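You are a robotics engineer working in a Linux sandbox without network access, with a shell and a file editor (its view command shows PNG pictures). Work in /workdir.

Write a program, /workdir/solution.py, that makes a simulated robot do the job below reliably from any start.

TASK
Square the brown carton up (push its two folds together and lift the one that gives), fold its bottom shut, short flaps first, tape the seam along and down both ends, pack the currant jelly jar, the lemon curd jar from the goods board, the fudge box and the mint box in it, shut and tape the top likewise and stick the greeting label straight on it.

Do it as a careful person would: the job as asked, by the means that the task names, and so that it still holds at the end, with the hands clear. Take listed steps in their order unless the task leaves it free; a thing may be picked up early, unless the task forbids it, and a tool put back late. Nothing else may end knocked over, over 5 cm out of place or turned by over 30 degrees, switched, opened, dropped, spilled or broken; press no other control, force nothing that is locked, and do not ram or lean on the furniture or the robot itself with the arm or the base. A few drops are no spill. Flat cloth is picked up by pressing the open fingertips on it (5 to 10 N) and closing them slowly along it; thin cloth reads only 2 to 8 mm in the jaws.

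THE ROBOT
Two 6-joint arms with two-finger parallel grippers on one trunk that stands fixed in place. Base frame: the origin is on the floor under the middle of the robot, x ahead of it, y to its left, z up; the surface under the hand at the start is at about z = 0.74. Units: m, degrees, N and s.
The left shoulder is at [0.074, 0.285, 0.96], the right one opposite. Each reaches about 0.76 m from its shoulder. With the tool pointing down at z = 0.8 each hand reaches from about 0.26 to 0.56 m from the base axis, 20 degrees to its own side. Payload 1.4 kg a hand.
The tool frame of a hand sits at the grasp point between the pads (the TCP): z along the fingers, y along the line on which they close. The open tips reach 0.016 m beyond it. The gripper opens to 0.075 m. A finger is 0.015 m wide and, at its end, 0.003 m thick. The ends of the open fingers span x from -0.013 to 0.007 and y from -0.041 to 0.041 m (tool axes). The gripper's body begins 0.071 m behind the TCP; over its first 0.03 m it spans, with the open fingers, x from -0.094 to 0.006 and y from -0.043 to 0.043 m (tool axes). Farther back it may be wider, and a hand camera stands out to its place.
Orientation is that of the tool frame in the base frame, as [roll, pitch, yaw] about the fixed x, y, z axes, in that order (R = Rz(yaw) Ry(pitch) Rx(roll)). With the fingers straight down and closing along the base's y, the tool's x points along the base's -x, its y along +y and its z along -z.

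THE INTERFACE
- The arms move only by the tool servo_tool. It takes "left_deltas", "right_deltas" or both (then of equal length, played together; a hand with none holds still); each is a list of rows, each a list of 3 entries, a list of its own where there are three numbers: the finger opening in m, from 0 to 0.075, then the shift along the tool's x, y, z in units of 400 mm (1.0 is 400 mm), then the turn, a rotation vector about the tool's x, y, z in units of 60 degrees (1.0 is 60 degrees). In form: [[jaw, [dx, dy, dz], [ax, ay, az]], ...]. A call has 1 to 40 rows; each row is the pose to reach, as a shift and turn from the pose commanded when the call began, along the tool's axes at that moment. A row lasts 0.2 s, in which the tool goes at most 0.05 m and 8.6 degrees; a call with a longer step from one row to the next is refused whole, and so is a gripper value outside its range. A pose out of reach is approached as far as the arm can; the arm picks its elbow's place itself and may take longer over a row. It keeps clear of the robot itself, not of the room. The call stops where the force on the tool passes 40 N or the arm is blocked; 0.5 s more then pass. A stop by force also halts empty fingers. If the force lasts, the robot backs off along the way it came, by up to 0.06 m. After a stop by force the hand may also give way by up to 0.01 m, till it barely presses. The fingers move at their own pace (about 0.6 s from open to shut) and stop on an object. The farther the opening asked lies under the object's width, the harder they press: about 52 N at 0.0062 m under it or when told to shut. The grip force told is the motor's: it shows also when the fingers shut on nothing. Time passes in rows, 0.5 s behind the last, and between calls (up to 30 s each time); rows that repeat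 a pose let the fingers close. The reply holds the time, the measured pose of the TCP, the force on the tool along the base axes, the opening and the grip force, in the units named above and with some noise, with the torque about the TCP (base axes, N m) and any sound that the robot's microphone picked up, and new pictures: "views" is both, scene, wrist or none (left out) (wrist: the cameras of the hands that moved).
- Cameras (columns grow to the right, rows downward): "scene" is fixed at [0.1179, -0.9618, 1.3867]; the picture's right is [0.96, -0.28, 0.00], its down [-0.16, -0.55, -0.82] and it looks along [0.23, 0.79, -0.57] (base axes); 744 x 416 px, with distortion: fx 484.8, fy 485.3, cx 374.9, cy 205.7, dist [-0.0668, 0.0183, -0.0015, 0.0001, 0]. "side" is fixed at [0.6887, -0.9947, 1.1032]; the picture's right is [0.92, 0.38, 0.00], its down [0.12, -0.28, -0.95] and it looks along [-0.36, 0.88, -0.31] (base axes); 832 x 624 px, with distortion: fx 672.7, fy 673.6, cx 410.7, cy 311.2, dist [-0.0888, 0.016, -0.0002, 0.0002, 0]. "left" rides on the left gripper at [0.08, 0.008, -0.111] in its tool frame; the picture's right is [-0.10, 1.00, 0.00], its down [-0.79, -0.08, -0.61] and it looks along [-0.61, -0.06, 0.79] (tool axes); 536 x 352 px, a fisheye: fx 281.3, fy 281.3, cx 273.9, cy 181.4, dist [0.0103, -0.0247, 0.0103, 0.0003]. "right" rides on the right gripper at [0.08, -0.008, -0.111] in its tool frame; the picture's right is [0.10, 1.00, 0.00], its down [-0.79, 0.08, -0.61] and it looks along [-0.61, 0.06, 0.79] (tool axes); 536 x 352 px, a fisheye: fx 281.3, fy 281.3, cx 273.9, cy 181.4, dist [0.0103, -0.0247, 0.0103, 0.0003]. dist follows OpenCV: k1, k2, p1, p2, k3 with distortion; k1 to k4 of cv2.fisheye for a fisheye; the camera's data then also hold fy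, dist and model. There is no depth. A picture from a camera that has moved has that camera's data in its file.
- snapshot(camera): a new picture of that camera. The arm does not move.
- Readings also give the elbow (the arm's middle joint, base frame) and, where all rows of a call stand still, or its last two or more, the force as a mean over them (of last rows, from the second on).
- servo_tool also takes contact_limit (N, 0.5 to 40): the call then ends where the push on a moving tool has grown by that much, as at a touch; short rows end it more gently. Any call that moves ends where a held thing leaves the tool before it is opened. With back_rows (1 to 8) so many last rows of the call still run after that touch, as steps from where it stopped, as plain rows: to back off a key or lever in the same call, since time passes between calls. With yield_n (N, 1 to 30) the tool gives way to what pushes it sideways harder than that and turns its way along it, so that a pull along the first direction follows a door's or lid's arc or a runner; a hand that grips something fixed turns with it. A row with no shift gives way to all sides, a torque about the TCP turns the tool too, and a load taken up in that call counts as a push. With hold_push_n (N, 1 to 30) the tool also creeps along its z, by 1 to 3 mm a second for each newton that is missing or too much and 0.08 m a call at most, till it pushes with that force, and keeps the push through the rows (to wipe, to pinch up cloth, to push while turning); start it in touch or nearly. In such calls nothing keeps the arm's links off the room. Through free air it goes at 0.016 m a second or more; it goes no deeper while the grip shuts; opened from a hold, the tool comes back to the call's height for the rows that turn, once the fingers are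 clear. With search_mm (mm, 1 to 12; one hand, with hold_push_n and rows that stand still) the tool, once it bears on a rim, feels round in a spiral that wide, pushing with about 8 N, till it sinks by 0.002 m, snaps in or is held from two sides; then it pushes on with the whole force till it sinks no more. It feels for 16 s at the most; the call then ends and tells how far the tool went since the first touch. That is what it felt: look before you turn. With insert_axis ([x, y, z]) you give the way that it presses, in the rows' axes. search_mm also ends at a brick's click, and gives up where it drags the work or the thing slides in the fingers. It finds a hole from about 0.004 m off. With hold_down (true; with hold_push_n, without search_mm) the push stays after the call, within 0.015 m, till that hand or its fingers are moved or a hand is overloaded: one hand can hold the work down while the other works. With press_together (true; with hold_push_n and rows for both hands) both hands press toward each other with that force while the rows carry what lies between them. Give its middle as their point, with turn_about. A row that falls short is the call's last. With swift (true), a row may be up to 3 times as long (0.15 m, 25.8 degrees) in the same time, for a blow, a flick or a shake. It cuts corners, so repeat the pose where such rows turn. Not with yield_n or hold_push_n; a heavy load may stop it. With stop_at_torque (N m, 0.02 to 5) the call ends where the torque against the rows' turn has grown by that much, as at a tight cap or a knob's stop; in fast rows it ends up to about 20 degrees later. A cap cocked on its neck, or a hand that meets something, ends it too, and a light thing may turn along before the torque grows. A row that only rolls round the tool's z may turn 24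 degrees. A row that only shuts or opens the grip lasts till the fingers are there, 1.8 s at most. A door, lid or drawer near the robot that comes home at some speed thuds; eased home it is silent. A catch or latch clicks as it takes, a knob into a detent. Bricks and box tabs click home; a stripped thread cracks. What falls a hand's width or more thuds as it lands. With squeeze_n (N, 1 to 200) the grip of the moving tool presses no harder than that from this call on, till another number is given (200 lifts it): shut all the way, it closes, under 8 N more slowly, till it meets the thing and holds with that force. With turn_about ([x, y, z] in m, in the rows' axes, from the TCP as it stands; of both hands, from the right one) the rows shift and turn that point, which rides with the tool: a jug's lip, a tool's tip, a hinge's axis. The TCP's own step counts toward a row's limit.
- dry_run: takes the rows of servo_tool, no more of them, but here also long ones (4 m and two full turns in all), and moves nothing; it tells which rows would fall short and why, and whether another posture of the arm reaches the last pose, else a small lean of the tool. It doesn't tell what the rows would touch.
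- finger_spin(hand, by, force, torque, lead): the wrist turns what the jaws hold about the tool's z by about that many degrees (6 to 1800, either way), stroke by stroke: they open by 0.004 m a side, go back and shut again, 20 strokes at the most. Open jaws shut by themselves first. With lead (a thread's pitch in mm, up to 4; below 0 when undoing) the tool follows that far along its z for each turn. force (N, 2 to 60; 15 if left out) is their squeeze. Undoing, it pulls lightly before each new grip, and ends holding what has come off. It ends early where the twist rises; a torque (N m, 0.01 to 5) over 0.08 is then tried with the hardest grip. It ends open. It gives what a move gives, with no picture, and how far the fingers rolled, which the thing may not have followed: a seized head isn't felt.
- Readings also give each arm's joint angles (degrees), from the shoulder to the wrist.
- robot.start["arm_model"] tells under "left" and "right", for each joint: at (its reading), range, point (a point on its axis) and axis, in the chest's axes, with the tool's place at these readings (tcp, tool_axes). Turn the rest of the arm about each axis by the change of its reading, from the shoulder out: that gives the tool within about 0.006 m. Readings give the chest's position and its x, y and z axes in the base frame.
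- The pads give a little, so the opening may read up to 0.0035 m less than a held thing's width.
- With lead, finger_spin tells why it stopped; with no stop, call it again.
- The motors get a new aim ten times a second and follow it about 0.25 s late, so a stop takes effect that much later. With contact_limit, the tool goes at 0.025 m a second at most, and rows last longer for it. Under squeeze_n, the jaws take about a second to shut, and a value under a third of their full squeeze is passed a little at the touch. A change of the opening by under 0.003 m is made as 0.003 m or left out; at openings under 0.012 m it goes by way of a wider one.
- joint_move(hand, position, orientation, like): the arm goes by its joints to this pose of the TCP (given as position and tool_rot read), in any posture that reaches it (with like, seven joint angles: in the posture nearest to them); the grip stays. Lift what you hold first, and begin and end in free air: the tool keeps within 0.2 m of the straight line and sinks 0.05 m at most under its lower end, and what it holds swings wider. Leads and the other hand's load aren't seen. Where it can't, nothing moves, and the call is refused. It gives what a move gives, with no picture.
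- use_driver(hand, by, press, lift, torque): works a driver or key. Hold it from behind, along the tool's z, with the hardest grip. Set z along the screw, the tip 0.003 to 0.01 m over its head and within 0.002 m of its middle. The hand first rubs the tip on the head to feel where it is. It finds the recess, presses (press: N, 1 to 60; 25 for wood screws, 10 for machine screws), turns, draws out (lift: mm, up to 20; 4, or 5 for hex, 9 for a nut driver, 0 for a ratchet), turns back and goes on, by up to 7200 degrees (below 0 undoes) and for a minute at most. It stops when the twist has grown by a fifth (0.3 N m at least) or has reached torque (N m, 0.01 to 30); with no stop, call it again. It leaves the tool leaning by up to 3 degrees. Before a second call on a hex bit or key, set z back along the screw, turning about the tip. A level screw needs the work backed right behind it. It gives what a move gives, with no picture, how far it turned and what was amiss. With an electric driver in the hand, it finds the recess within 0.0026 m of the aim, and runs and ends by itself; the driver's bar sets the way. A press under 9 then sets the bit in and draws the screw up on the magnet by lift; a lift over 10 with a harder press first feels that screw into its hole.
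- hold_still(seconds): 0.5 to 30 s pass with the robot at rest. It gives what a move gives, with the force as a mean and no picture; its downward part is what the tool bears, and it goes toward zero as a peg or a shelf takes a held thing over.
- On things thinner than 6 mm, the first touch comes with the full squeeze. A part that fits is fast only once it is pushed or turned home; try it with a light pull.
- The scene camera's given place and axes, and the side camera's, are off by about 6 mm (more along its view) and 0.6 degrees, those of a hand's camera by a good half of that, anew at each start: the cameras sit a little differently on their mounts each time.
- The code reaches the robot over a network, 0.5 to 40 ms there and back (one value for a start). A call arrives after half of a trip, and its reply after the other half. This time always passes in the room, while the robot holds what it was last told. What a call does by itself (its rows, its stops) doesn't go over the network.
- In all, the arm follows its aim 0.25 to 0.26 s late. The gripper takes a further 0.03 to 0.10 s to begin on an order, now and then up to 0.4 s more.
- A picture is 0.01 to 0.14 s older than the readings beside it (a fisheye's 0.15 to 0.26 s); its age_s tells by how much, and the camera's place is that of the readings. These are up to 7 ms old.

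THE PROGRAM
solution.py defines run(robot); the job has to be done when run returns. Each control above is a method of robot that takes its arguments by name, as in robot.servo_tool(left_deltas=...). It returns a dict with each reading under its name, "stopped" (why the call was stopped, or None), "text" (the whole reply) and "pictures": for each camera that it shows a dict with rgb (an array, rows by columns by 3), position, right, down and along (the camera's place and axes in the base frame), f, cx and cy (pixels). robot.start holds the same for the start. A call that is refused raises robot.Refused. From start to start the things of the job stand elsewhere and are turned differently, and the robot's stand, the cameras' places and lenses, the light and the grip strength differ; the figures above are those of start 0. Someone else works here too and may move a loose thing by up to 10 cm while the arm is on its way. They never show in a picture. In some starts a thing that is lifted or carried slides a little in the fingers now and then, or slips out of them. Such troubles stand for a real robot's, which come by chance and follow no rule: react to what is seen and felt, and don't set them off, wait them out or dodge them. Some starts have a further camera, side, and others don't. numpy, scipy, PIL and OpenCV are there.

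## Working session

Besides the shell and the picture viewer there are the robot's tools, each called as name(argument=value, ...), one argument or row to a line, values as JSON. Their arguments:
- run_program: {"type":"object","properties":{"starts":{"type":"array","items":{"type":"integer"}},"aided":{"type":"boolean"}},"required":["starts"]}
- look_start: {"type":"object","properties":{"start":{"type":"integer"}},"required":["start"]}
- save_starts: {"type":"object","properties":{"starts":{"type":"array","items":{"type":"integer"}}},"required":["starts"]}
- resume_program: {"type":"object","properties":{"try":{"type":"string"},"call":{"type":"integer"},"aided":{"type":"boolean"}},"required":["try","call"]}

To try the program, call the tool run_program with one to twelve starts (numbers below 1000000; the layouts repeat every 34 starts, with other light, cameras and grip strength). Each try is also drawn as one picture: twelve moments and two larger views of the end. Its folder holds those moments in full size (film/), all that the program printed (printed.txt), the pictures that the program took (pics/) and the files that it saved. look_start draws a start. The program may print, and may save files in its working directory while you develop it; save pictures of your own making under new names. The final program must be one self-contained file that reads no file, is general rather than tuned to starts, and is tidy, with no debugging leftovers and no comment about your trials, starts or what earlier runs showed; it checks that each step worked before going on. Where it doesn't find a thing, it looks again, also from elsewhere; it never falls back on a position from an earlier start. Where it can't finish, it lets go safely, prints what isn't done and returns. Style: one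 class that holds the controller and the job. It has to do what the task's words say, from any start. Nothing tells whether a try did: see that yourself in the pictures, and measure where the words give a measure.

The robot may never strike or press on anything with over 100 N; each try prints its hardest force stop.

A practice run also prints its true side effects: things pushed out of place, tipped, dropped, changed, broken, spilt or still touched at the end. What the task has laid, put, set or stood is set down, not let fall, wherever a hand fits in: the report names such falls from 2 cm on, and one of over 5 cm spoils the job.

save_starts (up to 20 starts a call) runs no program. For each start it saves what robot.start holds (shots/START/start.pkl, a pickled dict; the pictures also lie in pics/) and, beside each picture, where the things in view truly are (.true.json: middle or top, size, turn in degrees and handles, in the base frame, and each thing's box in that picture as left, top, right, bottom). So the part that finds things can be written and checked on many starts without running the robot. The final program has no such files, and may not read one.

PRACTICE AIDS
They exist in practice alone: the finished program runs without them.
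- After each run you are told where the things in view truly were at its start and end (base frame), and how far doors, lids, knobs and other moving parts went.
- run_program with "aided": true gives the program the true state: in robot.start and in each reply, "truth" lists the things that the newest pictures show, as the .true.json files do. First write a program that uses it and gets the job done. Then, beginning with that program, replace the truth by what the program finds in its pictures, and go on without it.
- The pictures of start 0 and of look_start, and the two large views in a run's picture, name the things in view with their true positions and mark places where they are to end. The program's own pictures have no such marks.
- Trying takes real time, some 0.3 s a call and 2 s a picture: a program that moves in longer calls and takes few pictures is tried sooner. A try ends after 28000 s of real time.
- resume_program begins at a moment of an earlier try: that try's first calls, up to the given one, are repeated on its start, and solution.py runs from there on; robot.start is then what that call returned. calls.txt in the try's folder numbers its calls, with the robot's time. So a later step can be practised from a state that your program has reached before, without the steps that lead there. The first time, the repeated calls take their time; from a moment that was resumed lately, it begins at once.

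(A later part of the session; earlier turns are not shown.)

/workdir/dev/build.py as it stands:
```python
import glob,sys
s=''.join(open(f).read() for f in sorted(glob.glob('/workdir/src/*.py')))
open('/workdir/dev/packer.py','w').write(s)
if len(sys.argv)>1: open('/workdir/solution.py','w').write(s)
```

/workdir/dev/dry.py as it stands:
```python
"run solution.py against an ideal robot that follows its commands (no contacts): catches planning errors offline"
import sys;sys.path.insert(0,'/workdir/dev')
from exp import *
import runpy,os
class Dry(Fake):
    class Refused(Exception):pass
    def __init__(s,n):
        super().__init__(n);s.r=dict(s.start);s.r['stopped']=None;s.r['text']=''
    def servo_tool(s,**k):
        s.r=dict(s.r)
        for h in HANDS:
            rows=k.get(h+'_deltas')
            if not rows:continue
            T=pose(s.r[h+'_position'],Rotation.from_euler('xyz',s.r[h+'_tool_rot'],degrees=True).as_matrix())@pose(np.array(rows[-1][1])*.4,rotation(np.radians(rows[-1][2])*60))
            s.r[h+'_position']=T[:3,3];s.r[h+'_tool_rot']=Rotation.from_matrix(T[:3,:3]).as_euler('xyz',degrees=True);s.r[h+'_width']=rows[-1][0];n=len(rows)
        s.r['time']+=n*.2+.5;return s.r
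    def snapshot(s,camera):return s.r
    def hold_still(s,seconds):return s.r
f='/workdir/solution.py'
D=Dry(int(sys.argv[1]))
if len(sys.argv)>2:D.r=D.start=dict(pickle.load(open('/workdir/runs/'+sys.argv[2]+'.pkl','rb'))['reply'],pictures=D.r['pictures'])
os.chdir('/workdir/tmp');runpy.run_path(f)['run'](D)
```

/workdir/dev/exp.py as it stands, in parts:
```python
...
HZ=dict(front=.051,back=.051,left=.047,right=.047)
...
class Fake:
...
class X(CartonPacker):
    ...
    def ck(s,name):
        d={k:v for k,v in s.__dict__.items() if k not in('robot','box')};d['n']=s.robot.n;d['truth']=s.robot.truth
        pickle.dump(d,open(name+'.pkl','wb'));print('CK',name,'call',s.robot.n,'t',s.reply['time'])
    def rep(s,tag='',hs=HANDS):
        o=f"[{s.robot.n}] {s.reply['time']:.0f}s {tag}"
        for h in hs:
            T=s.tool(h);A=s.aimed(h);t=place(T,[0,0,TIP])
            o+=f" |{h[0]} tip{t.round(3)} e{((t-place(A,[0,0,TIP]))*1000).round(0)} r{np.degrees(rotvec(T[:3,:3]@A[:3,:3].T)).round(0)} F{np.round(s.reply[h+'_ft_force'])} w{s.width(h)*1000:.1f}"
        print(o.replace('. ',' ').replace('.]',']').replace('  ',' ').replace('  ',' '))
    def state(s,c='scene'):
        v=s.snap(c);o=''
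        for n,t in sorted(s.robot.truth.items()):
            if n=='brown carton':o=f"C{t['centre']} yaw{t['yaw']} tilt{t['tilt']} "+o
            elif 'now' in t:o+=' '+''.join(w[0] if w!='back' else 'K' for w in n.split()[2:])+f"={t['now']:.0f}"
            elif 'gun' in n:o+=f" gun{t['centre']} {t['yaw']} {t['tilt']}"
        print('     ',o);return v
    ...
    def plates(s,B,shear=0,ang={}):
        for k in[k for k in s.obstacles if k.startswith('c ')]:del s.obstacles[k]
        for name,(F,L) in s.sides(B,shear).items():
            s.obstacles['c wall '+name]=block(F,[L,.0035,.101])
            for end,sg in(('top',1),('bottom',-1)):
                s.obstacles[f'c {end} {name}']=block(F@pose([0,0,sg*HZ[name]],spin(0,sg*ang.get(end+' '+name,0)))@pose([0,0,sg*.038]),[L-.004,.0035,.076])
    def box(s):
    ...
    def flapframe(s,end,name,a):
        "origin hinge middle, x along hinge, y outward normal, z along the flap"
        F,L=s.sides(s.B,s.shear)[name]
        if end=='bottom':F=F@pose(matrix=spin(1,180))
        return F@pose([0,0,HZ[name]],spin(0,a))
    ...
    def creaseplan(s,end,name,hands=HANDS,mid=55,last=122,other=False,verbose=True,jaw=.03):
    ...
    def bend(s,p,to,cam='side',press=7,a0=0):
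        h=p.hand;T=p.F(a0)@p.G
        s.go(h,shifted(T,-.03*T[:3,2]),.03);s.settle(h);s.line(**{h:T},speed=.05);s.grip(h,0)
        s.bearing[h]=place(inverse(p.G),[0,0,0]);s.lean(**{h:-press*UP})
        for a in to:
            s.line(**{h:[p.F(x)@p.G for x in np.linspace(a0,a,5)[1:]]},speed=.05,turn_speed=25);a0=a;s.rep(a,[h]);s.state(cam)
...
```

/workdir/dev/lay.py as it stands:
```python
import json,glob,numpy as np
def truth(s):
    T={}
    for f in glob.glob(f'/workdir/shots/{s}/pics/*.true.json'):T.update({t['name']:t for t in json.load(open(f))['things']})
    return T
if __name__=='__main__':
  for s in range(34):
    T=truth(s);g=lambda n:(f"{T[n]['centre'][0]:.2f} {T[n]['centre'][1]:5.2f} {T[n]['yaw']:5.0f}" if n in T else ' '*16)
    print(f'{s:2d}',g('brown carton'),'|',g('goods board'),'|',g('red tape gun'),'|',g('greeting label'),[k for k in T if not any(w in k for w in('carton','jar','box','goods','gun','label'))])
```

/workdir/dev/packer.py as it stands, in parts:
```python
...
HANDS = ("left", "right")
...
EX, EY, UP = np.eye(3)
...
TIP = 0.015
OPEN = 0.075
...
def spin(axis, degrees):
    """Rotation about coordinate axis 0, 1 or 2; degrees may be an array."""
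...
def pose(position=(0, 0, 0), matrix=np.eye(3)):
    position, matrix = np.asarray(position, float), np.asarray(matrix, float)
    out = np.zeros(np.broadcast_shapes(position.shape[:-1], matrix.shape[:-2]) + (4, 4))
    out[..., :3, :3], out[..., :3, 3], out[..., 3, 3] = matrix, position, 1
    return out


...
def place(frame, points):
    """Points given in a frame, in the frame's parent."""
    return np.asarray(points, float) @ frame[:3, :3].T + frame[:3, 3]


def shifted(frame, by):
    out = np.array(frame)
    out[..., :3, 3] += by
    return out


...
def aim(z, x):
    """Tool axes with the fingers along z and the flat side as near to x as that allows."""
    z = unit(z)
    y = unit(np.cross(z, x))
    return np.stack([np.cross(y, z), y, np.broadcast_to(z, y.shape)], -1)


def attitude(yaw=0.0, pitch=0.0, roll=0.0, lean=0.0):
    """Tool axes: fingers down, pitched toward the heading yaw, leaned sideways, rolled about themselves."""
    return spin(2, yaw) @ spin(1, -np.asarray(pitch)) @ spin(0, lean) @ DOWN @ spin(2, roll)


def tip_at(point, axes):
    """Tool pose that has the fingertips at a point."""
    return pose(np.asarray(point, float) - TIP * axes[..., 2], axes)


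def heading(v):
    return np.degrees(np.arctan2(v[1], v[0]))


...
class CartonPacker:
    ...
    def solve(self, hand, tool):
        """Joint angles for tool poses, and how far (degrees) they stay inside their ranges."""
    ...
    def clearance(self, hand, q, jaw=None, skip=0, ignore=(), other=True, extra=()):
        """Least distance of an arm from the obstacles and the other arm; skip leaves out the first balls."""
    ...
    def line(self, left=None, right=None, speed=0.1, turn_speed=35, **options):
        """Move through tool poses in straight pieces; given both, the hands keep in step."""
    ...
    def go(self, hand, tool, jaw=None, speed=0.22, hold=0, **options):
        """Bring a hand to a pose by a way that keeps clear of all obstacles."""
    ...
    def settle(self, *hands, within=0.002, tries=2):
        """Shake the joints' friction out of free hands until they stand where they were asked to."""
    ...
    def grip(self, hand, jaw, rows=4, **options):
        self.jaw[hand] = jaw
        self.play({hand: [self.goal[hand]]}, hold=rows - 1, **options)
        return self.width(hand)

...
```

```bash
cd /workdir; cat dev/t14.py; cat > dev/t15.py <<'E'
from exp import *
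b=X(Fake(3));b.shear=0
for end,z,rx in(('bottom',.867,180),('top',.793,0)):
  print(end)
  for xy in((.36,-.25),(.36,-.15),(.36,-.05),(.42,-.25),(.42,-.15),(.42,-.05),(.48,-.15),(.48,-.05)):
    o=''
    for hd in(0,20,40,100,120,140,160):
        b.B=pose([*xy,z],spin(2,hd)@spin(0,rx));r=[]
        for names,last,ang in((('left','right'),122,{}),(('front','back'),90,{end+' left':80,end+' right':80})):
            b.ang=dict(ang)
            if end=='top':b.ang.update({'bottom '+k:90 for k in HZ})
            b.plates(b.B,0,b.ang)
            P=[b.creaseplan(end,n,last=last,verbose=False) for n in names];r.append(f"{min(p.v for p in P):4.0f}{P[0].hand[0]}{P[1].hand[0]}")
        o+=f' |{hd}:'+''.join(r)
    print(xy,o)
E
cd dev; time python3 t15.py; python3 lay.py | head -40
```

```text
import sys;sys.path.insert(0,'/workdir/dev')
from exp import *
b=X(Fake(3));b.cheat(3);b.shear=0;b.ang={}
for k in list(b.obstacles):
    if k.startswith(('goods','gun','feeder')):del b.obstacles[k]
for end,z,R in(('bottom',.867,spin(0,180)),('top',.793,np.eye(3))):
 for cx,cy in((.38,-.25),(.38,-.1),(.44,-.25),(.44,-.1),(.5,-.18)):
  o=f'{end} {cx} {cy}'
  for yaw in range(0,180,20):
    b.B=pose([cx,cy,z],spin(2,yaw)@R);b.plates(b.B,0,{})
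    p=[b.creaseplan(end,n,verbose=False) for n in('left','right')]
    o+=f' |{yaw}: '+' '.join(f'{x.hand[0]}{x.v:.0f}' for x in p)
  print(o)
for k,(g,T,c) in CACHE.items():print(k,len(c),c.max(),g[:,np.argsort(-c)[:3]].T)
bottom
(0.36, -0.25)  |0: -27rr -44rr |20: -27rr -45rr |40: -18rr -13rr |100:  13rr -35rr |120:  10rr -21rr |140:  -3rr  -6rr |160: -19rr -14rr
(0.36, -0.15)  |0: -23rr -13rr |20:  -6lr -47rr |40:  -2ll -62rr |100:  10rr -27rr |120:  12rr -38rr |140:   6rr -21rr |160:  -5rr  -3rr
(0.36, -0.05)  |0:  -5lr   9lr |20:   5ll -44rr |40:  10ll -55rr |100:   5rr -19rr |120:  10rr -44rr |140:  10rr -39rl |160:   5rr -10rl
(0.42, -0.25)  |0: -36rr -54rr |20: -35rr -63rr |40: -21rr  -6rr |100:  11rr -46ll |120:   7rr -25rr |140:  -3rr  -3rr |160: -26rr -14rl
(0.42, -0.15)  |0: -36rr -18lr |20: -72lr -52rr |40: -40rl -50rr |100:  10rr -31ll |120:  10rr -48lr |140:   5rr -22rr |160:  -9rr   2rr
(0.42, -0.05)  |0: -61rr  -1lr |20: -31ll -54rr |40:   5ll -55rr |100:   5rr -17ll |120:  10rr -52ll |140:  10rr -56ll |160:   0rr -14rr
(0.48, -0.15)  |0:-116rr -16ll |20:-160lr -55rr |40:-103ll -44rr |100:  10rr -27ll |120:  10rr -55ll |140:   1rr -23rr |160: -53rr  -5rr
(0.48, -0.05)  |0:-149rr -10lr |20:-110ll -60rr |40: -31ll -63rr |100:   5rr -14ll |120:  10rr -44ll |140:   5rr -52ll |160: -66rr  -8rr
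top
(0.36, -0.25)  |0: -21rr -20rr |20: -21rr -21rr |40:  -8rr -35rr |100:  13rr -23rr |120:  10rr  -9rr |140:   2rr  -4rr |160:  -8rr -29ll
(0.36, -0.15)  |0: -13rr -33rl |20:   5lr -48rr |40:   5lr -62rr |100:  10rr -16rr |120:  13rr -28rr |140:  10rr -10rr |160:   0rr -16rr
(0.36, -0.05)  |0:   0lr -21rl |20:  10ll -24rl |40:  13ll -55rr |100:   6rr  -8rr |120:  12rr -34rr |140:  11rr -34rr |160:   6rr -17lr
(0.42, -0.25)  |0: -28rr -54rr |20: -27rr -63rr |40: -14rr  -6rr |100:  13rr -37rr |120:  10rr -14rr |140:   1rr   5rr |160: -17rr -30lr
(0.42, -0.15)  |0: -24rr -19rl |20: -17lr -52rr |40:   5ll -50rr |100:  10rr -30rr |120:  13rr -39rr |140:   9rr -11rr |160:  -6rr   4rr
(0.42, -0.05)  |0: -20rr  -1rl |20:   5ll -30rl |40:  10ll -55rr |100:   8rr -17lr |120:  13rr -52ll |140:  10rr -41rr |160:   5rr  -3rr
(0.48, -0.15)  |0: -82rr -14ll |20:-107lr -55rr |40: -54ll -44rr |100:  13rr -27ll |120:  13rr -55ll |140:   5rr -13rr |160: -12rr  -5rr
(0.48, -0.05)  |0:-105rr -10rl |20: -54ll -47rl |40:   5ll -63rr |100:   6rr -12ll |120:  10rr -44ll |140:  10rr -52ll |160:  -2rr   1rr
 0 0.39 -0.29  -108 | 0.28  0.00   -64 |                  | 0.55  0.00   -98 []
 1 0.46 -0.17   -98 |                  |                  | 0.65  0.11   -83 []
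 2 0.47 -0.22   -98 | 0.46  0.10   -90 |                  | 0.64  0.07  -111 []
 3 0.47 -0.16   -86 | 0.46  0.12   170 |                  | 0.71  0.08   -79 []
 4 0.41 -0.19  -105 | 0.35  0.11   136 |                  | 0.59  0.09  -100 []
 5 0.47 -0.19  -101 | 0.42  0.12   115 |                  | 0.60  0.10   -92 []
 6 0.38 -0.15   -81 |                  |                  | 0.59  0.10   -87 []
 7                  | 0.45  0.14   100 |                  | 0.71  0.13   -83 []
 8 0.50 -0.07   -99 | 0.39  0.18     7 |                  | 0.68  0.12   -78 []
 9 0.45 -0.25  -107 | 0.30 -0.01    87 |                  | 0.54  0.03  -120 []
10 0.57 -0.22  -118 | 0.50  0.12    26 |                  | 0.74  0.05   -89 []
11 0.47 -0.18   -63 | 0.49  0.09    97 |                  | 0.66  0.02   -72 []
12 0.47 -0.23   -72 | 0.42  0.06   138 |                  | 0.67  0.03   -86 []
13 0.40 -0.18   -68 | 0.32  0.10   -16 |                  | 0.55  0.07  -111 []
14 0.47 -0.20   -95 |                  |                  | 0.58  0.06   -97 []
15 0.43 -0.24   -83 |                  |                  | 0.59 -0.02   -90 []
16 0.39 -0.03   -87 | 0.31  0.23   -18 |                  | 0.56  0.19   -84 []
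17 0.40 -0.24  -120 |                  |                  | 0.59  0.05   -89 []
18 0.40 -0.11   161 | 0.30  0.20   109 |                  | 0.57  0.21  -103 []
19 0.40 -0.18  -106 | 0.39  0.09   -76 |                  | 0.63  0.11   -91 []
20 0.35 -0.16   -65 | 0.31  0.09   173 |                  | 0.52  0.08   -65 []
21 0.39 -0.08   -75 | 0.33  0.19   -88 |                  | 0.54  0.19  -100 []
22 0.51 -0.13   -83 |                  |                  | 0.64  0.17  -111 []
23 0.50 -0.15   -68 |                  |                  | 0.69  0.09   -79 []
24 0.36 -0.16   -88 | 0.37  0.16   129 |                  | 0.56  0.11   -76 []
25 0.39 -0.27  -100 | 0.34  0.04    35 |                  | 0.57 -0.01   -78 []
26 0.37 -0.09   -62 | 0.26  0.20  -175 |                  | 0.51  0.16   -94 []
27 0.48 -0.18   -99 |                  |                  | 0.61  0.10   -98 []
28 0.44 -0.17  -107 | 0.34  0.11   -39 |                  | 0.55  0.08   -98 []
29 0.50 -0.21   -95 |                  |                  | 0.63  0.04   -75 []
30 0.49 -0.06   -94 | 0.41  0.26  -112 |                  | 0.63  0.22   -93 []
31 0.53 -0.10   -98 |                  |                  | 0.75  0.13   -87 []
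32 0.46 -0.05  -110 | 0.52  0.23     3 |                  | 0.69  0.21   -82 []
33 0.45 -0.22   -78 |                  |                  | 0.64  0.06   -89 []
real	0m33.230s
user	0m31.742s
sys	0m1.639s
```

```bash
cd /workdir; cat >> dev/exp.py <<'E'
    def sideplan(s,end,name,angles,hands=HANDS,other=False,verbose=True):
        "grip near a corner of the flap, also from the side"
        L=.15 if name in('left','right') else .21;res=[]
        g=np.array(np.meshgrid([-1,1],np.arange(0,101,10),[1,-1],[.045,.055],indexing='ij')).reshape(4,-1);th=np.radians(g[1]*g[0])[:,None]
        G=tip_at(np.c_[-g[0]*(L/2-.022),0*g[0],g[3]],aim(-np.cos(th)*UP+np.sin(th)*EX,g[2][:,None]*(np.cos(th)*EX+np.sin(th)*UP)))
        T=np.stack([s.flapframe(end,name,a)@G for a in angles],1);T=np.concatenate([shifted(T[:,:1],-.035*T[:,:1,:3,2]),T],1)
        for h in hands:
            q,m=s.solve(h,T);m=m.min(1)-500*(np.abs(np.diff(q,axis=1)).max((1,2))>1.5);c=s.clearance(h,q,jaw=.004,other=other,ignore=[f'c {end} {name}']).min(1)*1e3
            v=np.minimum(np.minimum(m,c*2+4),20)+.01*m;i=np.argmax(v);res.append(SimpleNamespace(v=v[i],hand=h,G=G[i],F=lambda a:s.flapframe(end,name,a)))
            if verbose:print('side',name,h,g[:,i],m[i].round(),c[i].round())
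        return max(res,key=lambda r:r.v)
E
cat > dev/t15.py <<'E'
from exp import *
b=X(Fake(3));b.shear=0
for end,z,rx in(('bottom',.867,180),('top',.793,0)):
  print(end)
  for xy in((.36,-.25),(.36,-.15),(.36,-.05),(.42,-.25),(.42,-.15),(.42,-.05),(.48,-.15),(.48,-.05)):
    o=''
    for hd in(0,20,40,60,80,100,120,140,160):
        b.B=pose([*xy,z],spin(2,hd)@spin(0,rx));r=[]
        b.ang={end+' left':80,end+' right':80}
        if end=='top':b.ang.update({'bottom '+k:90 for k in HZ})
        b.plates(b.B,0,b.ang)
        P=[b.sideplan(end,n,(0,25,50,70),verbose=False) for n in('front','back')]
        o+=f' |{hd}:'+''.join(f"{p.v:4.0f}{p.hand[0]}" for p in P)
    print(xy,o)
E
cd dev; time python3 t15.py
```

```text
bottom
(0.36, -0.25)  |0: -22r -24r |20: -25r -16r |40:  -4r -10r |60:   9r  -8r |80:  20l  18l |100:  20l  20l |120:  20l  20l |140:  20l  17l |160:  -7r -12r
(0.36, -0.15)  |0: -11r -21r |20: -11r -16r |40: -16r -16r |60:   6r   5r |80:  13l   5l |100:  17l  20l |120:  19l  20l |140:  20l  17l |160:  11r  -5l
(0.36, -0.05)  |0:  16l   7r |20:  -7r -16r |40:  -7r  -7r |60: -16r  -7r |80:  20l   1r |100:  11l   7l |120:   9l  20l |140:  20l   9l |160:   8l   4l
(0.42, -0.25)  |0:  -7r -11r |20: -16r -11r |40:   4r  -4r |60:  15r  -9r |80:  10l  13l |100:  20l  20l |120:  20l  20l |140:  20l  20l |160:  20l  18l
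(0.42, -0.15)  |0:   1l  -8l |20:  -7r  -7r |40: -16r  -7r |60:  11r  -3r |80:  11l   1l |100:  20l  18l |120:  20l  20l |140:  20l  20l |160:  17r  20l
(0.42, -0.05)  |0:  11l  11r |20:  17r  -1r |40:   6r  12r |60:   6r  10r |80:  15r  -0r |100:  16l   9l |120:  13l  20l |140:  19l  15l |160:  18l  13l
(0.48, -0.15)  |0:  11r   6l |20:  10r  10r |40:   6r  10r |60:  11r  -1r |80:  -0r  -2l |100:  20l  20l |120:  20l  20l |140:  20l  20l |160:  20l  20l
(0.48, -0.05)  |0:  16l  14r |20:  20r  12r |40:  12r  20r |60:  13r  11r |80:  15r  -8r |100:  15l  11l |120:  17l  19l |140:  20l  20l |160:  19l  17l
top
(0.36, -0.25)  |0:  -9r -23r |20: -25r  -9r |40: -18r  -9r |60:  -7r  -5r |80:  11l  20l |100:  20l  12l |120: -10l   3r |140:  -8r  -9r |160: -21r  -9r
(0.36, -0.15)  |0: -10r -34r |20:  -9r -33r |40: -33r  -9r |60:  -1r -10r |80:   4r  10l |100:  13l  12r |120: -11l   3r |140: -16l  -9r |160:  -7l  -9r
(0.36, -0.05)  |0:  -9r  -9l |20: -22r -34r |40: -16r -23r |60: -11r -16r |80:   6r  16l |100:   5l  18r |120: -11l  -0r |140: -16l  -9r |160: -12l  -9r
(0.42, -0.25)  |0: -16r -16r |20: -14r -16r |40: -10r -23r |60:   3r  11r |80:  13l  11r |100:  20l  19l |120:  20l  14r |140:  -5r  -7l |160: -11r -18r
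(0.42, -0.15)  |0: -16r -16r |20: -11r -11r |40: -11r -16r |60:  -2r  -3r |80:   1l  17r |100:  17l   6l |120:  14l  -3r |140: -10l   8r |160:  -1r   3r
(0.42, -0.05)  |0:  -3r   4l |20: -11r -11r |40: -11r -11r |60:   3r -11r |80:   1r  20l |100:   4l   7r |120:  11l -11l |140: -11l  -9l |160: -11l   9r
(0.48, -0.15)  |0:  -4l   2l |20:  -7r  -7r |40:   7r -11r |60:  -5r   2r |80:  -2l  16r |100:  14l  15l |120:  20l  11l |140:  12l  18l |160:  12l   5l
(0.48, -0.05)  |0:  -4l   1r |20:  -7r  -7r |40:   0r  -7r |60:   5r  -7r |80:   1r  15r |100:   2l   8l |120:  18l  -2l |140:   3l  -1l |160:  -2l  14r
real	0m25.485s
user	0m24.279s
sys	0m1.375s
```

```bash
cd /workdir; cat > solution.py <<'E'
import sys;sys.path.insert(0,'/workdir/dev')
from exp import *
def run(robot):
    b=X(robot,'044_start3/right');h='left'
    b.go('right',pose([.3,-.45,.97],attitude(-25,20)),OPEN)
    for n in('front','back'):
        p=b.sideplan('bottom',n,(0,25,50,75),[h],other=True);b.bend(p,[15,30,55,75],press=5);robot.hold_still(seconds=15);b.robot.n+=1;b.state('side')
        b.line(left=p.F(45)@p.G,speed=.05,push={h:0*UP});b.grip(h,.02);T=p.F(45)@p.G;b.line(left=shifted(T,-.05*T[:3,2]));b.state('side');b.box();b.ck(n)
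E
python3 dev/dry.py 3 044_start3/right 2>&1 | grep -v "^ " | cut -c1-170
```

```text
side front left [ 1.    80.    -1.     0.055] 19.0 6.0
[96] 193s 15 |l tip[ 0.443 -0.068 0.906] e[-21 15 -64] r[ 7 10 1] F[ 0 -1 -1] w0.0
[98] 194s 30 |l tip[ 0.429 -0.07 0.895] e[-22 17 -70] r[ 8 11 1] F[ 0 -1 -1] w0.0
[100] 196s 55 |l tip[ 0.413 -0.074 0.865] e[-21 20 -83] r[ 9 12 1] F[ 0 -1 -1] w0.0
[102] 197s 75 |l tip[ 0.41 -0.078 0.847] e[-17 18 -84] r[10 12 0] F[ 0 -1 -1] w0.0
box [ 0.432 -0.179  0.866] x [-0.34  0.94  0.  ] z [-0.  0. -1.] shear 2.6 res 0.0008
CK front call 109 t 201.10000000000008
side back left [-1.    70.     1.     0.055] 21.0 7.0
[116] 212s 15 |l tip[ 0.329 -0.098 0.914] e[-15 21 -57] r[9 8 1] F[ 0 -1 -1] w0.0
[118] 213s 30 |l tip[ 0.347 -0.099 0.916] e[ -9 16 -49] r[7 7 1] F[ 0 -1 -1] w0.0
[120] 215s 55 |l tip[ 0.369 -0.1 0.909] e[ -4 9 -40] r[5 5 1] F[ 0 -1 -1] w0.0
[122] 217s 75 |l tip[ 0.377 -0.101 0.897] e[ -3 5 -35] r[4 5 1] F[ 0 -1 -1] w0.0
box [ 0.432 -0.179  0.866] x [-0.34  0.94  0.  ] z [-0.  0. -1.] shear 2.6 res 0.0008
CK back call 129 t 220.40000000000015
```

resume_program(
  try="044_start3",
  call=88,
  aided=true,
)

```text
start 3: the program crashed; ended at 216 s after 19 calls; force stops 0; side effects: none; picture: runs/045_start3/film.png
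truly, at the start (base frame, m): brown carton middle [0.469, -0.156, 0.742], turned -86.0 degrees; currant jelly jar middle [0.5, 0.061, 0.784], turned 170.0 degrees; brown carton inside top [0.425, -0.159, 0.818], turned -86.0 degrees; lemon curd jar middle [0.411, 0.077, 0.784], turned 170.0 degrees; fudge box middle [0.516, 0.155, 0.769], turned 170.0 degrees; mint box middle [0.427, 0.17, 0.769], turned 170.0 degrees; greeting label middle [0.71, 0.081, 0.815], turned -79.0 degrees; brown carton left bottom flap middle [0.382, -0.132, 0.748], turned to 0.0 degrees (shut 90.0, open 0.0); brown carton front bottom flap middle [0.38, -0.162, 0.742], turned to 0.0 degrees (shut 90.0, open 0.0); brown carton left wall middle [0.467, -0.126, 0.748], turned to 2.0 degrees (shut 90.0, open 0.0); brown carton back bottom flap middle [0.391, -0.312, 0.751], turned to 0.0 degrees (shut 90.0, open 0.0); brown carton right bottom flap middle [0.397, -0.341, 0.744], turned to -0.0 degrees (shut 90.0, open 0.0); brown carton left top flap middle [0.552, -0.12, 0.748], turned to 0.0 degrees (shut 90.0, open 0.0); goods board middle [0.463, 0.115, 0.744], turned 170.0 degrees; brown carton back wall middle [0.479, -0.305, 0.751], turned to 178.0 degrees (shut 90.0, open 0.0); brown carton front top flap middle [0.558, -0.15, 0.742], turned to 0.0 degrees (shut 90.0, open 0.0)
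truly, at the end (base frame, m): brown carton middle [0.553, -0.099, 0.895], turned 103.0 degrees; currant jelly jar middle [0.5, 0.061, 0.784], turned 170.0 degrees; brown carton inside top [0.509, -0.11, 0.818], turned 103.0 degrees; lemon curd jar middle [0.411, 0.077, 0.784], turned 170.0 degrees; fudge box middle [0.516, 0.155, 0.769], turned 170.0 degrees; mint box middle [0.427, 0.17, 0.769], turned 170.0 degrees; greeting label middle [0.71, 0.081, 0.815], turned -79.0 degrees; brown carton front bottom flap middle [0.467, -0.12, 0.901], turned to -9.3 degrees (shut 90.0, open 0.0); brown carton right bottom flap middle [0.483, -0.041, 0.817], turned to 79.2 degrees (shut 90.0, open 0.0); brown carton right wall middle [0.527, 0.008, 0.818], turned to 87.4 degrees (shut 90.0, open 0.0); brown carton left bottom flap middle [0.515, -0.176, 0.82], turned to 78.7 degrees (shut 90.0, open 0.0); brown carton back bottom flap middle [0.465, -0.114, 0.742], turned to 0.0 degrees (shut 90.0, open 0.0); brown carton right top flap middle [0.61, 0.027, 0.819], turned to 1.2 degrees (shut 90.0, open 0.0); brown carton front top flap middle [0.639, -0.079, 0.895], turned to -0.3 degrees (shut 90.0, open 0.0); goods board middle [0.463, 0.115, 0.744], turned 170.0 degrees; brown carton back wall middle [0.551, -0.093, 0.742], turned to 92.6 degrees (shut 90.0, open 0.0)
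truly, parts that move: brown carton left bottom flap turns from 90 (shut) to 0 (open) degrees: 0 at the start, -5.1 to 132.5 on the way, 78.7 at the end; brown carton front bottom flap turns from 90 (shut) to 0 (open) degrees: 0 at the start, -26.9 to 18.9 on the way, -9.3 at the end; brown carton left wall turns from 90 (shut) to 0 (open) degrees: 2 at the start, 2 to 91.7 on the way, 87.3 at the end; brown carton back bottom flap turns from 90 (shut) to 0 (open) degrees: 0 at the start, -0.9 to 0 on the way, 0 at the end; brown carton right bottom flap turns from 90 (shut) to 0 (open) degrees: -0 at the start, -0.2 to 133.1 on the way, 79.2 at the end; brown carton left top flap turns from 90 (shut) to 0 (open) degrees: 0 at the start, 0 to 0 on the way, 0 at the end; brown carton back wall turns from 90 (shut) to 0 (open) degrees: 178 at the start, 88.3 to 178 on the way, 92.6 at the end; brown carton front top flap turns from 90 (shut) to 0 (open) degrees: 0 at the start, -0.3 to 1 on the way, -0.3 at the end
side front left [ 1.    80.    -1.     0.055] 19.0 6.0
[94] 190s 15 |l tip[ 0.464 -0.083 0.972] e[0 1 1] r[-0 1 -0] F[ 4 -2 6] w2.8
      C[0.505, -0.156, 0.867] yaw110.0 tilt90  Kbf=-1 Kw=91 fbf=13 ftf=0 lbf=80 lw=89 rbf=80 rtf=-0 rw=89
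[96] 191s 30 |l tip[ 0.446 -0.088 0.972] e[-5 0 7] r[-3 6 0] F[ 2 1 11] w3.5
      C[0.493, -0.159, 0.869] yaw110.0 tilt91  Kbf=-1 Kw=90 fbf=19 ftf=-0 lbf=81 lw=90 rbf=81 rtf=-0 rw=90
   [98] stopped in row 8 (left hand): the arm was blocked; the commanded pose is now the measured one []
[98] 194s 55 |l tip[ 0.427 -0.106 1.004] e[-1 -1 -0] r[ 0 0 -0] F[-1 1 2] w2.8
      C[0.534, -0.16, 0.943] yaw112.0 tilt133  Kbf=-1 Kw=88 fbf=6 ftf=-0 lbf=80 lw=92 rbf=80 rtf=-0 rw=92
[100] 196s 75 |l tip[ 0.423 -0.091 0.922] e[ -4 6 -10] r[ 3 -1 0] F[-1 1 5] w2.8
      C[0.554, -0.119, 0.903] yaw115.0 tilt175  Kbf=-1 Kw=93 fbf=-9 ftf=-0 lbf=79 lw=87 rbf=79 rtf=1 rw=87
      C[0.554, -0.119, 0.903] yaw115.0 tilt175  Kbf=-1 Kw=93 fbf=-9 ftf=-0 lbf=79 lw=87 rbf=79 rtf=1 rw=87
      C[0.553, -0.099, 0.895] yaw103.0 tilt180  Kbf=0 Kw=93 fbf=-9 ftf=-0 lbf=79 rbf=79 rtf=1 rw=87
box [ 0.552 -0.096  0.818] x [-0.23  0.97  0.  ] z [0.97 0.23 0.  ] shear 2.6 res 0.0008
CK front call 107 t 216.3
side back left [-1.    10.    -1.     0.045] -21.0 -42.0
Traceback (most recent call last):
  File "solution.py", line 7, in run
    p=b.sideplan('bottom',n,(0,25,50,75),[h],other=True);b.bend(p,[15,30,55,75],press=5);robot.hold_still(seconds=15);b.robot.n+=1;b.state('side')
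                                                         ~~~~~~^^^^^^^^^^^^^^^^^^^^^^^^^
  File "/workdir/dev/exp.py", line 226, in bend
    s.go(h,shifted(T,-.03*T[:3,2]),.03);s.settle(h);s.line(**{h:T},speed=.05);s.grip(h,0)
    ~~~~^^^^^^^^^^^^^^^^^^^^^^^^^^^^^^^
  File "/workdir/dev/packer.py", line 457, in go
    raise Unfinished(f"a place is out of the {hand} arm's reach")
packer.Unfinished: a place is out of the left arm's reach
```

```bash
cd /workdir
cat > solution.py <<'E'
import sys;sys.path.insert(0,'/workdir/dev')
from exp import *
def run(robot):
    b=X(robot,'044_start3/right');h='right';b.ang['bottom right']=0;b.plates(b.B,b.shear,b.ang)
    p=b.creaseplan('bottom','right',[h]);b.bearing[h]=np.array([0,p.sy*p.jaw/2,TIP])
    b.line(right=p.roll(75),speed=.05)
    for wait,F,last in((0,6,122),(0,6,122),(60,6,122),(120,6,122),(15,10,135)):
        b.line(right=[p.roll(k) for k in(90,105,last)],speed=.04,turn_speed=25,hold=1,push={h:[-2*UP,-F*UP,-F*UP]})
        for k in range(0,wait,30):b.robot.hold_still(seconds=min(30,wait-k))
        b.rep((wait,F),[h]);b.state('side')
        b.line(right=[p.roll(k) for k in(105,90,75)],speed=.06,push={h:[0*UP]*3});b.state('side')
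    b.robot.hold_still(seconds=30);b.state('side')
E
python3 dev/dry.py 3 044_start3/right 2>&1 | grep -v "^ " | cut -c1-170|tail -2
```

```text
[108] 195s (120, 6) |r tip[ 0.377 -0.145 0.871] e[ -8 -0 -21] r[-0 3 -0] F[-1 -1 -2] w30.0
[113] 200s (15, 10) |r tip[ 0.37 -0.138 0.853] e[-12 0 -30] r[-0 4 -1] F[-1 -1 -2] w30.0
```

resume_program(
  try="044_start3",
  call=88,
  aided=true,
)

```text
start 3: the program ran to its end; ended at 437 s after 30 calls; force stops 0; side effects: none; picture: runs/046_start3/film.png
truly, at the start (base frame, m): brown carton middle [0.469, -0.156, 0.742], turned -86.0 degrees; currant jelly jar middle [0.5, 0.061, 0.784], turned 170.0 degrees; brown carton inside top [0.425, -0.159, 0.818], turned -86.0 degrees; lemon curd jar middle [0.411, 0.077, 0.784], turned 170.0 degrees; fudge box middle [0.516, 0.155, 0.769], turned 170.0 degrees; mint box middle [0.427, 0.17, 0.769], turned 170.0 degrees; greeting label middle [0.71, 0.081, 0.815], turned -79.0 degrees; brown carton left bottom flap middle [0.382, -0.132, 0.748], turned to 0.0 degrees (shut 90.0, open 0.0); brown carton front bottom flap middle [0.38, -0.162, 0.742], turned to 0.0 degrees (shut 90.0, open 0.0); brown carton left wall middle [0.467, -0.126, 0.748], turned to 2.0 degrees (shut 90.0, open 0.0); brown carton back bottom flap middle [0.391, -0.312, 0.751], turned to 0.0 degrees (shut 90.0, open 0.0); brown carton right bottom flap middle [0.397, -0.341, 0.744], turned to -0.0 degrees (shut 90.0, open 0.0); brown carton left top flap middle [0.552, -0.12, 0.748], turned to 0.0 degrees (shut 90.0, open 0.0); goods board middle [0.463, 0.115, 0.744], turned 170.0 degrees; brown carton back wall middle [0.479, -0.305, 0.751], turned to 178.0 degrees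 (shut 90.0, open 0.0); brown carton front top flap middle [0.558, -0.15, 0.742], turned to 0.0 degrees (shut 90.0, open 0.0)
truly, at the end (base frame, m): brown carton middle [0.505, -0.15, 0.866], turned 107.0 degrees; currant jelly jar middle [0.5, 0.061, 0.784], turned 170.0 degrees; brown carton inside top [0.431, -0.171, 0.911], turned 107.0 degrees; lemon curd jar middle [0.411, 0.077, 0.784], turned 170.0 degrees; fudge box middle [0.516, 0.155, 0.769], turned 170.0 degrees; mint box middle [0.427, 0.17, 0.769], turned 170.0 degrees; greeting label middle [0.71, 0.081, 0.815], turned -79.0 degrees; brown carton back bottom flap middle [0.355, -0.187, 0.955], turned to -0.6 degrees (shut 90.0, open 0.0); brown carton right bottom flap middle [0.409, -0.102, 0.907], turned to 98.7 degrees (shut 90.0, open 0.0); brown carton back wall middle [0.356, -0.187, 0.866], turned to 92.6 degrees (shut 90.0, open 0.0); brown carton left bottom flap middle [0.451, -0.234, 0.92], turned to 79.5 degrees (shut 90.0, open 0.0); brown carton right wall middle [0.4, -0.066, 0.866], turned to 87.4 degrees (shut 90.0, open 0.0); brown carton front bottom flap middle [0.505, -0.149, 0.955], turned to -1.2 degrees (shut 90.0, open 0.0); brown carton left wall middle [0.46, -0.271, 0.866], turned to 87.4 degrees (shut 90.0, open 0.0); brown carton back top flap middle [0.356, -0.187, 0.778], turned to 1.1 degrees (shut 90.0, open 0.0); brown carton right top flap middle [0.4, -0.066, 0.781], turned to -0.0 degrees (shut 90.0, open 0.0)
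truly, parts that move: brown carton left bottom flap turns from 90 (shut) to 0 (open) degrees: 0 at the start, 0 to 79.8 on the way, 79.5 at the end; brown carton front bottom flap turns from 90 (shut) to 0 (open) degrees: 0 at the start, -1.4 to 0 on the way, -1.2 at the end; brown carton left wall turns from 90 (shut) to 0 (open) degrees: 2 at the start, 2 to 87.4 on the way, 87.4 at the end; brown carton back bottom flap turns from 90 (shut) to 0 (open) degrees: 0 at the start, -0.8 to 0 on the way, -0.6 at the end; brown carton right bottom flap turns from 90 (shut) to 0 (open) degrees: -0 at the start, -0 to 143 on the way, 98.7 at the end; brown carton left top flap turns from 90 (shut) to 0 (open) degrees: 0 at the start, 0 to 0 on the way, 0 at the end; brown carton back wall turns from 90 (shut) to 0 (open) degrees: 178 at the start, 92.6 to 178 on the way, 92.6 at the end; brown carton front top flap turns from 90 (shut) to 0 (open) degrees: 0 at the start, 0 to 0.7 on the way, 0.7 at the end
crease right right [ -0.03 -10.     1.   -10.   -20.  ] [11. 11. 12.]
[90] 186s (0, 6) |r tip[ 0.383 -0.144 0.886] e[-2 1 -7] r[ 0 1 -0] F[ 0 -1 4] w29.6
      C[0.504, -0.155, 0.866] yaw110.0 tilt90  Kbf=-1 Ktf=1 Kw=93 fbf=-1 lbf=80 lw=87 rbf=132 rtf=-0 rw=87
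      C[0.504, -0.155, 0.866] yaw110.0 tilt90  Kbf=-1 Ktf=1 Kw=93 fbf=-1 lbf=80 lw=87 rbf=92 rtf=-0 rw=87
[94] 190s (0, 6) |r tip[ 0.381 -0.144 0.885] e[-3 1 -7] r[ 0 1 -0] F[ 1 -1 4] w29.6
      C[0.504, -0.155, 0.866] yaw110.0 tilt90  Kbf=-1 Ktf=1 Kw=93 fbf=-1 lbf=80 lw=87 rbf=132 rtf=-0 rw=87
      C[0.505, -0.155, 0.866] yaw110.0 tilt90  Kbf=-1 Ktf=1 Kw=93 fbf=-1 lbf=80 lw=87 rbf=94 rtf=-0 rw=87
[100] 195s (60, 6) |r tip[ 0.381 -0.145 0.885] e[-3 0 -7] r[ 0 1 -0] F[ 1 -1 4] w29.6
      C[0.504, -0.155, 0.866] yaw110.0 tilt90  Kbf=-1 Ktf=1 Kw=93 fbf=-1 lbf=80 lw=87 rbf=133 rtf=-0 rw=87
      C[0.505, -0.155, 0.866] yaw109.0 tilt90  Kbf=-1 Ktf=1 Kw=93 fbf=-1 lbf=80 lw=87 rbf=92 rtf=-0 rw=87
[108] 261s (120, 6) |r tip[ 0.382 -0.145 0.885] e[-3 0 -7] r[ 0 1 -0] F[ 0 -1 4] w29.6
      C[0.505, -0.155, 0.866] yaw109.0 tilt90  Kbf=-1 Ktf=1 Kw=93 fbf=-1 lbf=80 lw=87 rbf=133 rtf=-0 rw=87
      C[0.505, -0.153, 0.866] yaw109.0 tilt90  Kbf=-1 Ktf=1 Kw=93 fbf=-1 lbf=80 lw=87 rbf=95 rtf=-0 rw=87
[113] 389s (15, 10) |r tip[ 0.377 -0.139 0.87 ] e[ -5 -1 -14] r[-0 2 -0] F[ 2 -1 5] w29.5
      C[0.505, -0.154, 0.866] yaw109.0 tilt90  Kbf=-1 Ktf=1 Kw=93 fbf=-1 ftf=1 lbf=80 rbf=143 rtf=-0 rw=87
      C[0.505, -0.15, 0.866] yaw107.0 tilt90  Kbf=-1 Ktf=1 Kw=93 fbf=-1 lbf=80 lw=87 rbf=99 rtf=-0 rw=87
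      C[0.505, -0.15, 0.866] yaw107.0 tilt90  Kbf=-1 Ktf=1 Kw=93 fbf=-1 lbf=80 lw=87 rbf=99 rtf=-0 rw=87
```

```bash
cd /workdir; cat > solution.py <<'E'
import sys;sys.path.insert(0,'/workdir/dev')
from exp import *
def run(robot):
    b=X(robot,'044_start3/right');h='right'
    for n,seq in(('right',((0,6,122),(0,6,122),(15,10,135),(60,10,135))),('left',((0,12,140),(30,12,140),(0,15,150)))):
        b.ang['bottom '+n]=0;b.plates(b.B,b.shear,b.ang)
        p=b.creaseplan('bottom',n,[h]);b.bearing[h]=np.array([0,p.sy*p.jaw/2,TIP]);up=shifted(p.roll(85),.04*UP)
        b.line(right=up,speed=.08)
        for wait,F,last in seq:
            b.line(right=[p.roll(k) for k in(85,105,last)],speed=.04,turn_speed=25,hold=1,push={h:[0*UP,-F*UP,-F*UP]})
            for k in range(0,wait,30):b.robot.hold_still(seconds=min(30,wait-k))
            b.rep((wait,F),[h]);b.state('side')
            b.line(right=[p.roll(k) for k in(105,85)]+[up],speed=.06,push={h:[0*UP]*3});b.state('side')
        b.box()
    b.robot.hold_still(seconds=30);b.state('side');b.ck('more')
E
python3 dev/dry.py 3 044_start3/right 2>&1 | grep -v "^ " | cut -c1-170|tail -2
```

```text
box [ 0.432 -0.179  0.866] x [-0.34  0.94  0.  ] z [-0.  0. -1.] shear 2.6 res 0.0008
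CK more call 124 t 217.29999999999998
```

resume_program(
  try="044_start3",
  call=88,
  aided=true,
)

```text
start 3: the program ran to its end; ended at 362 s after 36 calls; force stops 0; side effects: none; picture: runs/047_start3/film.png
truly, at the start (base frame, m): brown carton middle [0.469, -0.156, 0.742], turned -86.0 degrees; currant jelly jar middle [0.5, 0.061, 0.784], turned 170.0 degrees; brown carton inside top [0.425, -0.159, 0.818], turned -86.0 degrees; lemon curd jar middle [0.411, 0.077, 0.784], turned 170.0 degrees; fudge box middle [0.516, 0.155, 0.769], turned 170.0 degrees; mint box middle [0.427, 0.17, 0.769], turned 170.0 degrees; greeting label middle [0.71, 0.081, 0.815], turned -79.0 degrees; brown carton left bottom flap middle [0.382, -0.132, 0.748], turned to 0.0 degrees (shut 90.0, open 0.0); brown carton front bottom flap middle [0.38, -0.162, 0.742], turned to 0.0 degrees (shut 90.0, open 0.0); brown carton left wall middle [0.467, -0.126, 0.748], turned to 2.0 degrees (shut 90.0, open 0.0); brown carton back bottom flap middle [0.391, -0.312, 0.751], turned to 0.0 degrees (shut 90.0, open 0.0); brown carton right bottom flap middle [0.397, -0.341, 0.744], turned to -0.0 degrees (shut 90.0, open 0.0); brown carton left top flap middle [0.552, -0.12, 0.748], turned to 0.0 degrees (shut 90.0, open 0.0); goods board middle [0.463, 0.115, 0.744], turned 170.0 degrees; brown carton back wall middle [0.479, -0.305, 0.751], turned to 178.0 degrees (shut 90.0, open 0.0); brown carton front top flap middle [0.558, -0.15, 0.742], turned to 0.0 degrees (shut 90.0, open 0.0)
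truly, at the end (base frame, m): brown carton middle [0.501, -0.173, 0.866], turned 106.0 degrees; currant jelly jar middle [0.5, 0.061, 0.784], turned 170.0 degrees; brown carton inside top [0.427, -0.194, 0.911], turned 106.0 degrees; lemon curd jar middle [0.411, 0.077, 0.784], turned 170.0 degrees; fudge box middle [0.516, 0.155, 0.769], turned 170.0 degrees; mint box middle [0.427, 0.17, 0.769], turned 170.0 degrees; greeting label middle [0.71, 0.081, 0.815], turned -79.0 degrees; brown carton back bottom flap middle [0.351, -0.21, 0.955], turned to -0.5 degrees (shut 90.0, open 0.0); brown carton left bottom flap middle [0.447, -0.257, 0.917], turned to 83.9 degrees (shut 90.0, open 0.0); brown carton right bottom flap middle [0.405, -0.126, 0.916], turned to 86.4 degrees (shut 90.0, open 0.0); brown carton front bottom flap middle [0.502, -0.172, 0.955], turned to -1.2 degrees (shut 90.0, open 0.0); brown carton back wall middle [0.352, -0.21, 0.866], turned to 92.6 degrees (shut 90.0, open 0.0); brown carton left wall middle [0.456, -0.294, 0.866], turned to 87.4 degrees (shut 90.0, open 0.0); brown carton right wall middle [0.396, -0.089, 0.866], turned to 87.4 degrees (shut 90.0, open 0.0); brown carton back top flap middle [0.352, -0.209, 0.778], turned to 1.2 degrees (shut 90.0, open 0.0); brown carton left top flap middle [0.456, -0.294, 0.781], turned to 0.0 degrees (shut 90.0, open 0.0)
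truly, parts that move: brown carton left bottom flap turns from 90 (shut) to 0 (open) degrees: 0 at the start, 0 to 146.4 on the way, 83.9 at the end; brown carton front bottom flap turns from 90 (shut) to 0 (open) degrees: 0 at the start, -1.4 to 0 on the way, -1.2 at the end; brown carton left wall turns from 90 (shut) to 0 (open) degrees: 2 at the start, 2 to 87.4 on the way, 87.4 at the end; brown carton back bottom flap turns from 90 (shut) to 0 (open) degrees: 0 at the start, -0.8 to 0 on the way, -0.5 at the end; brown carton right bottom flap turns from 90 (shut) to 0 (open) degrees: -0 at the start, -0 to 142.8 on the way, 86.4 at the end; brown carton left top flap turns from 90 (shut) to 0 (open) degrees: 0 at the start, 0 to 0 on the way, 0 at the end; brown carton back wall turns from 90 (shut) to 0 (open) degrees: 178 at the start, 92.6 to 178 on the way, 92.6 at the end; brown carton front top flap turns from 90 (shut) to 0 (open) degrees: 0 at the start, 0 to 0.9 on the way, 0.7 at the end
.03 -10.     1.   -10.   -20.  ] [11. 11. 12.]
[90] 184s (0, 6) |r tip[ 0.383 -0.145 0.885] e[-2 0 -8] r[ 0 1 -0] F[-1 -2 4] w29.6
      C[0.505, -0.156, 0.866] yaw110.0 tilt90  Kbf=-1 Ktf=1 Kw=93 fbf=-1 lbf=80 lw=87 rbf=132 rtf=-0 rw=87
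      C[0.504, -0.155, 0.866] yaw110.0 tilt90  Kbf=-1 Ktf=1 Kw=93 fbf=-1 lbf=80 lw=87 rbf=80 rtf=-0 rw=87
[94] 189s (0, 6) |r tip[ 0.383 -0.144 0.886] e[-2 1 -7] r[0 1 0] F[ 1 -0 4] w29.6
      C[0.503, -0.155, 0.866] yaw109.0 tilt90  Kbf=-1 Ktf=1 Kw=93 fbf=-1 lbf=80 lw=87 rbf=130 rtf=-0 rw=87
      C[0.504, -0.154, 0.866] yaw109.0 tilt90  Kbf=-1 Ktf=1 Kw=93 fbf=-1 lbf=80 lw=87 rbf=80 rtf=-0 rw=87
[99] 194s (15, 10) |r tip[ 0.378 -0.14 0.87 ] e[ -5 -2 -13] r[ 0 2 -0] F[ 3 -1 7] w29.5
      C[0.501, -0.154, 0.867] yaw109.0 tilt90  Kbf=-1 Ktf=2 Kw=93 fbf=-1 ftf=1 lbf=80 rbf=143 rtf=-0 rw=87
      C[0.501, -0.149, 0.866] yaw107.0 tilt90  Kbf=-1 Ktf=1 Kw=93 fbf=-1 lbf=80 lw=87 rbf=86 rtf=-0 rw=87
[105] 216s (60, 10) |r tip[ 0.377 -0.138 0.87 ] e[ -5 -0 -13] r[ 0 2 -0] F[ 3 -0 7] w29.6
      C[0.498, -0.15, 0.866] yaw106.0 tilt90  Kbf=-1 Ktf=2 Kw=93 fbf=-1 lbf=80 lw=87 rbf=137 rtf=-0 rw=87
      C[0.499, -0.147, 0.866] yaw105.0 tilt90  Kbf=-1 Ktf=1 Kw=93 fbf=-1 lbf=80 lw=87 rbf=86 rtf=-0 rw=87
box [ 0.424 -0.164  0.866] x [-0.26  0.97  0.  ] z [-0.  0. -1.] shear 2.6 res 0.001
crease left right [  0.045  10.     -1.      0.    -20.   ] [13. 13. 12.]
[110] 286s (0, 12) |r tip[ 0.399 -0.229 0.868] e[ 2 -1 -12] r[-1 0 0] F[1 2 8] w29.3
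      C[0.502, -0.154, 0.87] yaw104.0 tilt90  Kbf=-1 Ktf=1 Kw=93 fbf=-1 ftf=1 lbf=146 ltf=0 lw=87 rbf=86
      C[0.5, -0.159, 0.866] yaw106.0 tilt90  Kbf=-1 Ktf=1 Kw=93 fbf=-1 lbf=84 ltf=0 lw=87 rbf=86 rw=87
[115] 292s (30, 12) |r tip[ 0.399 -0.23 0.867] e[ 2 -2 -13] r[-2 0 1] F[3 2 8] w29.5
      C[0.5, -0.162, 0.867] yaw106.0 tilt90  Kbf=-1 Ktf=2 Kw=93 fbf=-1 lbf=140 ltf=0 lw=87 rbf=86 rw=87
      C[0.5, -0.165, 0.866] yaw106.0 tilt90  Kbf=-1 Ktf=1 Kw=93 fbf=-1 lbf=84 ltf=0 lw=87 rbf=86 rw=87
[119] 329s (0, 15) |r tip[ 0.399 -0.239 0.866] e[-0 -4 -8] r[-2 1 -0] F[-0 2 14] w29.5
      C[0.503, -0.175, 0.871] yaw104.0 tilt90  Kbf=-0 Ktf=3 Kw=93 fbf=-1 lbf=140 ltf=0 lw=87 rbf=86 rw=87
      C[0.501, -0.173, 0.866] yaw106.0 tilt90  Kbf=-0 Ktf=1 Kw=93 fbf=-1 lbf=84 ltf=0 lw=87 rbf=86 rw=87
box [ 0.426 -0.192  0.866] x [-0.28  0.96 -0.  ] z [-0. -0. -1.] shear 2.6 res 0.0009
      C[0.501, -0.173, 0.866] yaw106.0 tilt90  Kbf=-0 Ktf=1 Kw=93 fbf=-1 lbf=84 ltf=0 lw=87 rbf=86 rw=87
CK more call 124 t 331.2
```

```bash
cd /workdir
cat > solution.py <<'E'
import sys;sys.path.insert(0,'/workdir/dev')
from exp import *
def run(robot):
    b=X(robot,'044_start3/right');h='left';B=b.B;far=B[:3,1];c=place(B,[0,0,-.049])
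    H=tip_at(c-.02*far-.007*UP,attitude(heading(far),20))
    b.go('right',shifted(H,.025*UP),OPEN);b.settle('right');b.line(right=H,speed=.04,push={'right':-2*UP});b.rep('hold');b.state('side')
    for n in('front','back'):
        p=b.sideplan('bottom',n,(0,25,50),[h],other=True);b.bend(p,[20,45],press=4)
        if n=='front':
            b.line(right=shifted(H,-.1*H[:3,2]+.01*UP),push={'right':0*UP});b.state('side');b.line(right=pose([.27,-.42,.97],attitude(-25,20)),speed=.2)
        b.line(left=[p.F(a)@p.G for a in(55,65,78)],speed=.05,turn_speed=25);b.rep();b.state('side')
        b.robot.hold_still(seconds=15)
        b.line(left=[p.F(a)@p.G for a in(65,50)],speed=.05,push={h:0*UP});b.grip(h,.02);T=p.F(50)@p.G;b.line(left=shifted(T,-.05*T[:3,2]));b.state('side');b.box();b.ck(n)
E
python3 dev/dry.py 3 044_start3/right 2>&1 | grep -v "^ " | cut -c1-170|grep -v "^\["
```

```text
side front left [ 1.    70.    -1.     0.045] 41.0 18.0
box [ 0.432 -0.179  0.866] x [-0.34  0.94  0.  ] z [-0.  0. -1.] shear 2.6 res 0.0008
CK front call 113 t 207.10000000000005
side back left [-1.    80.     1.     0.045] 37.0 22.0
box [ 0.432 -0.179  0.866] x [-0.34  0.94  0.  ] z [-0.  0. -1.] shear 2.6 res 0.0008
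CK back call 130 t 225.9000000000001
```

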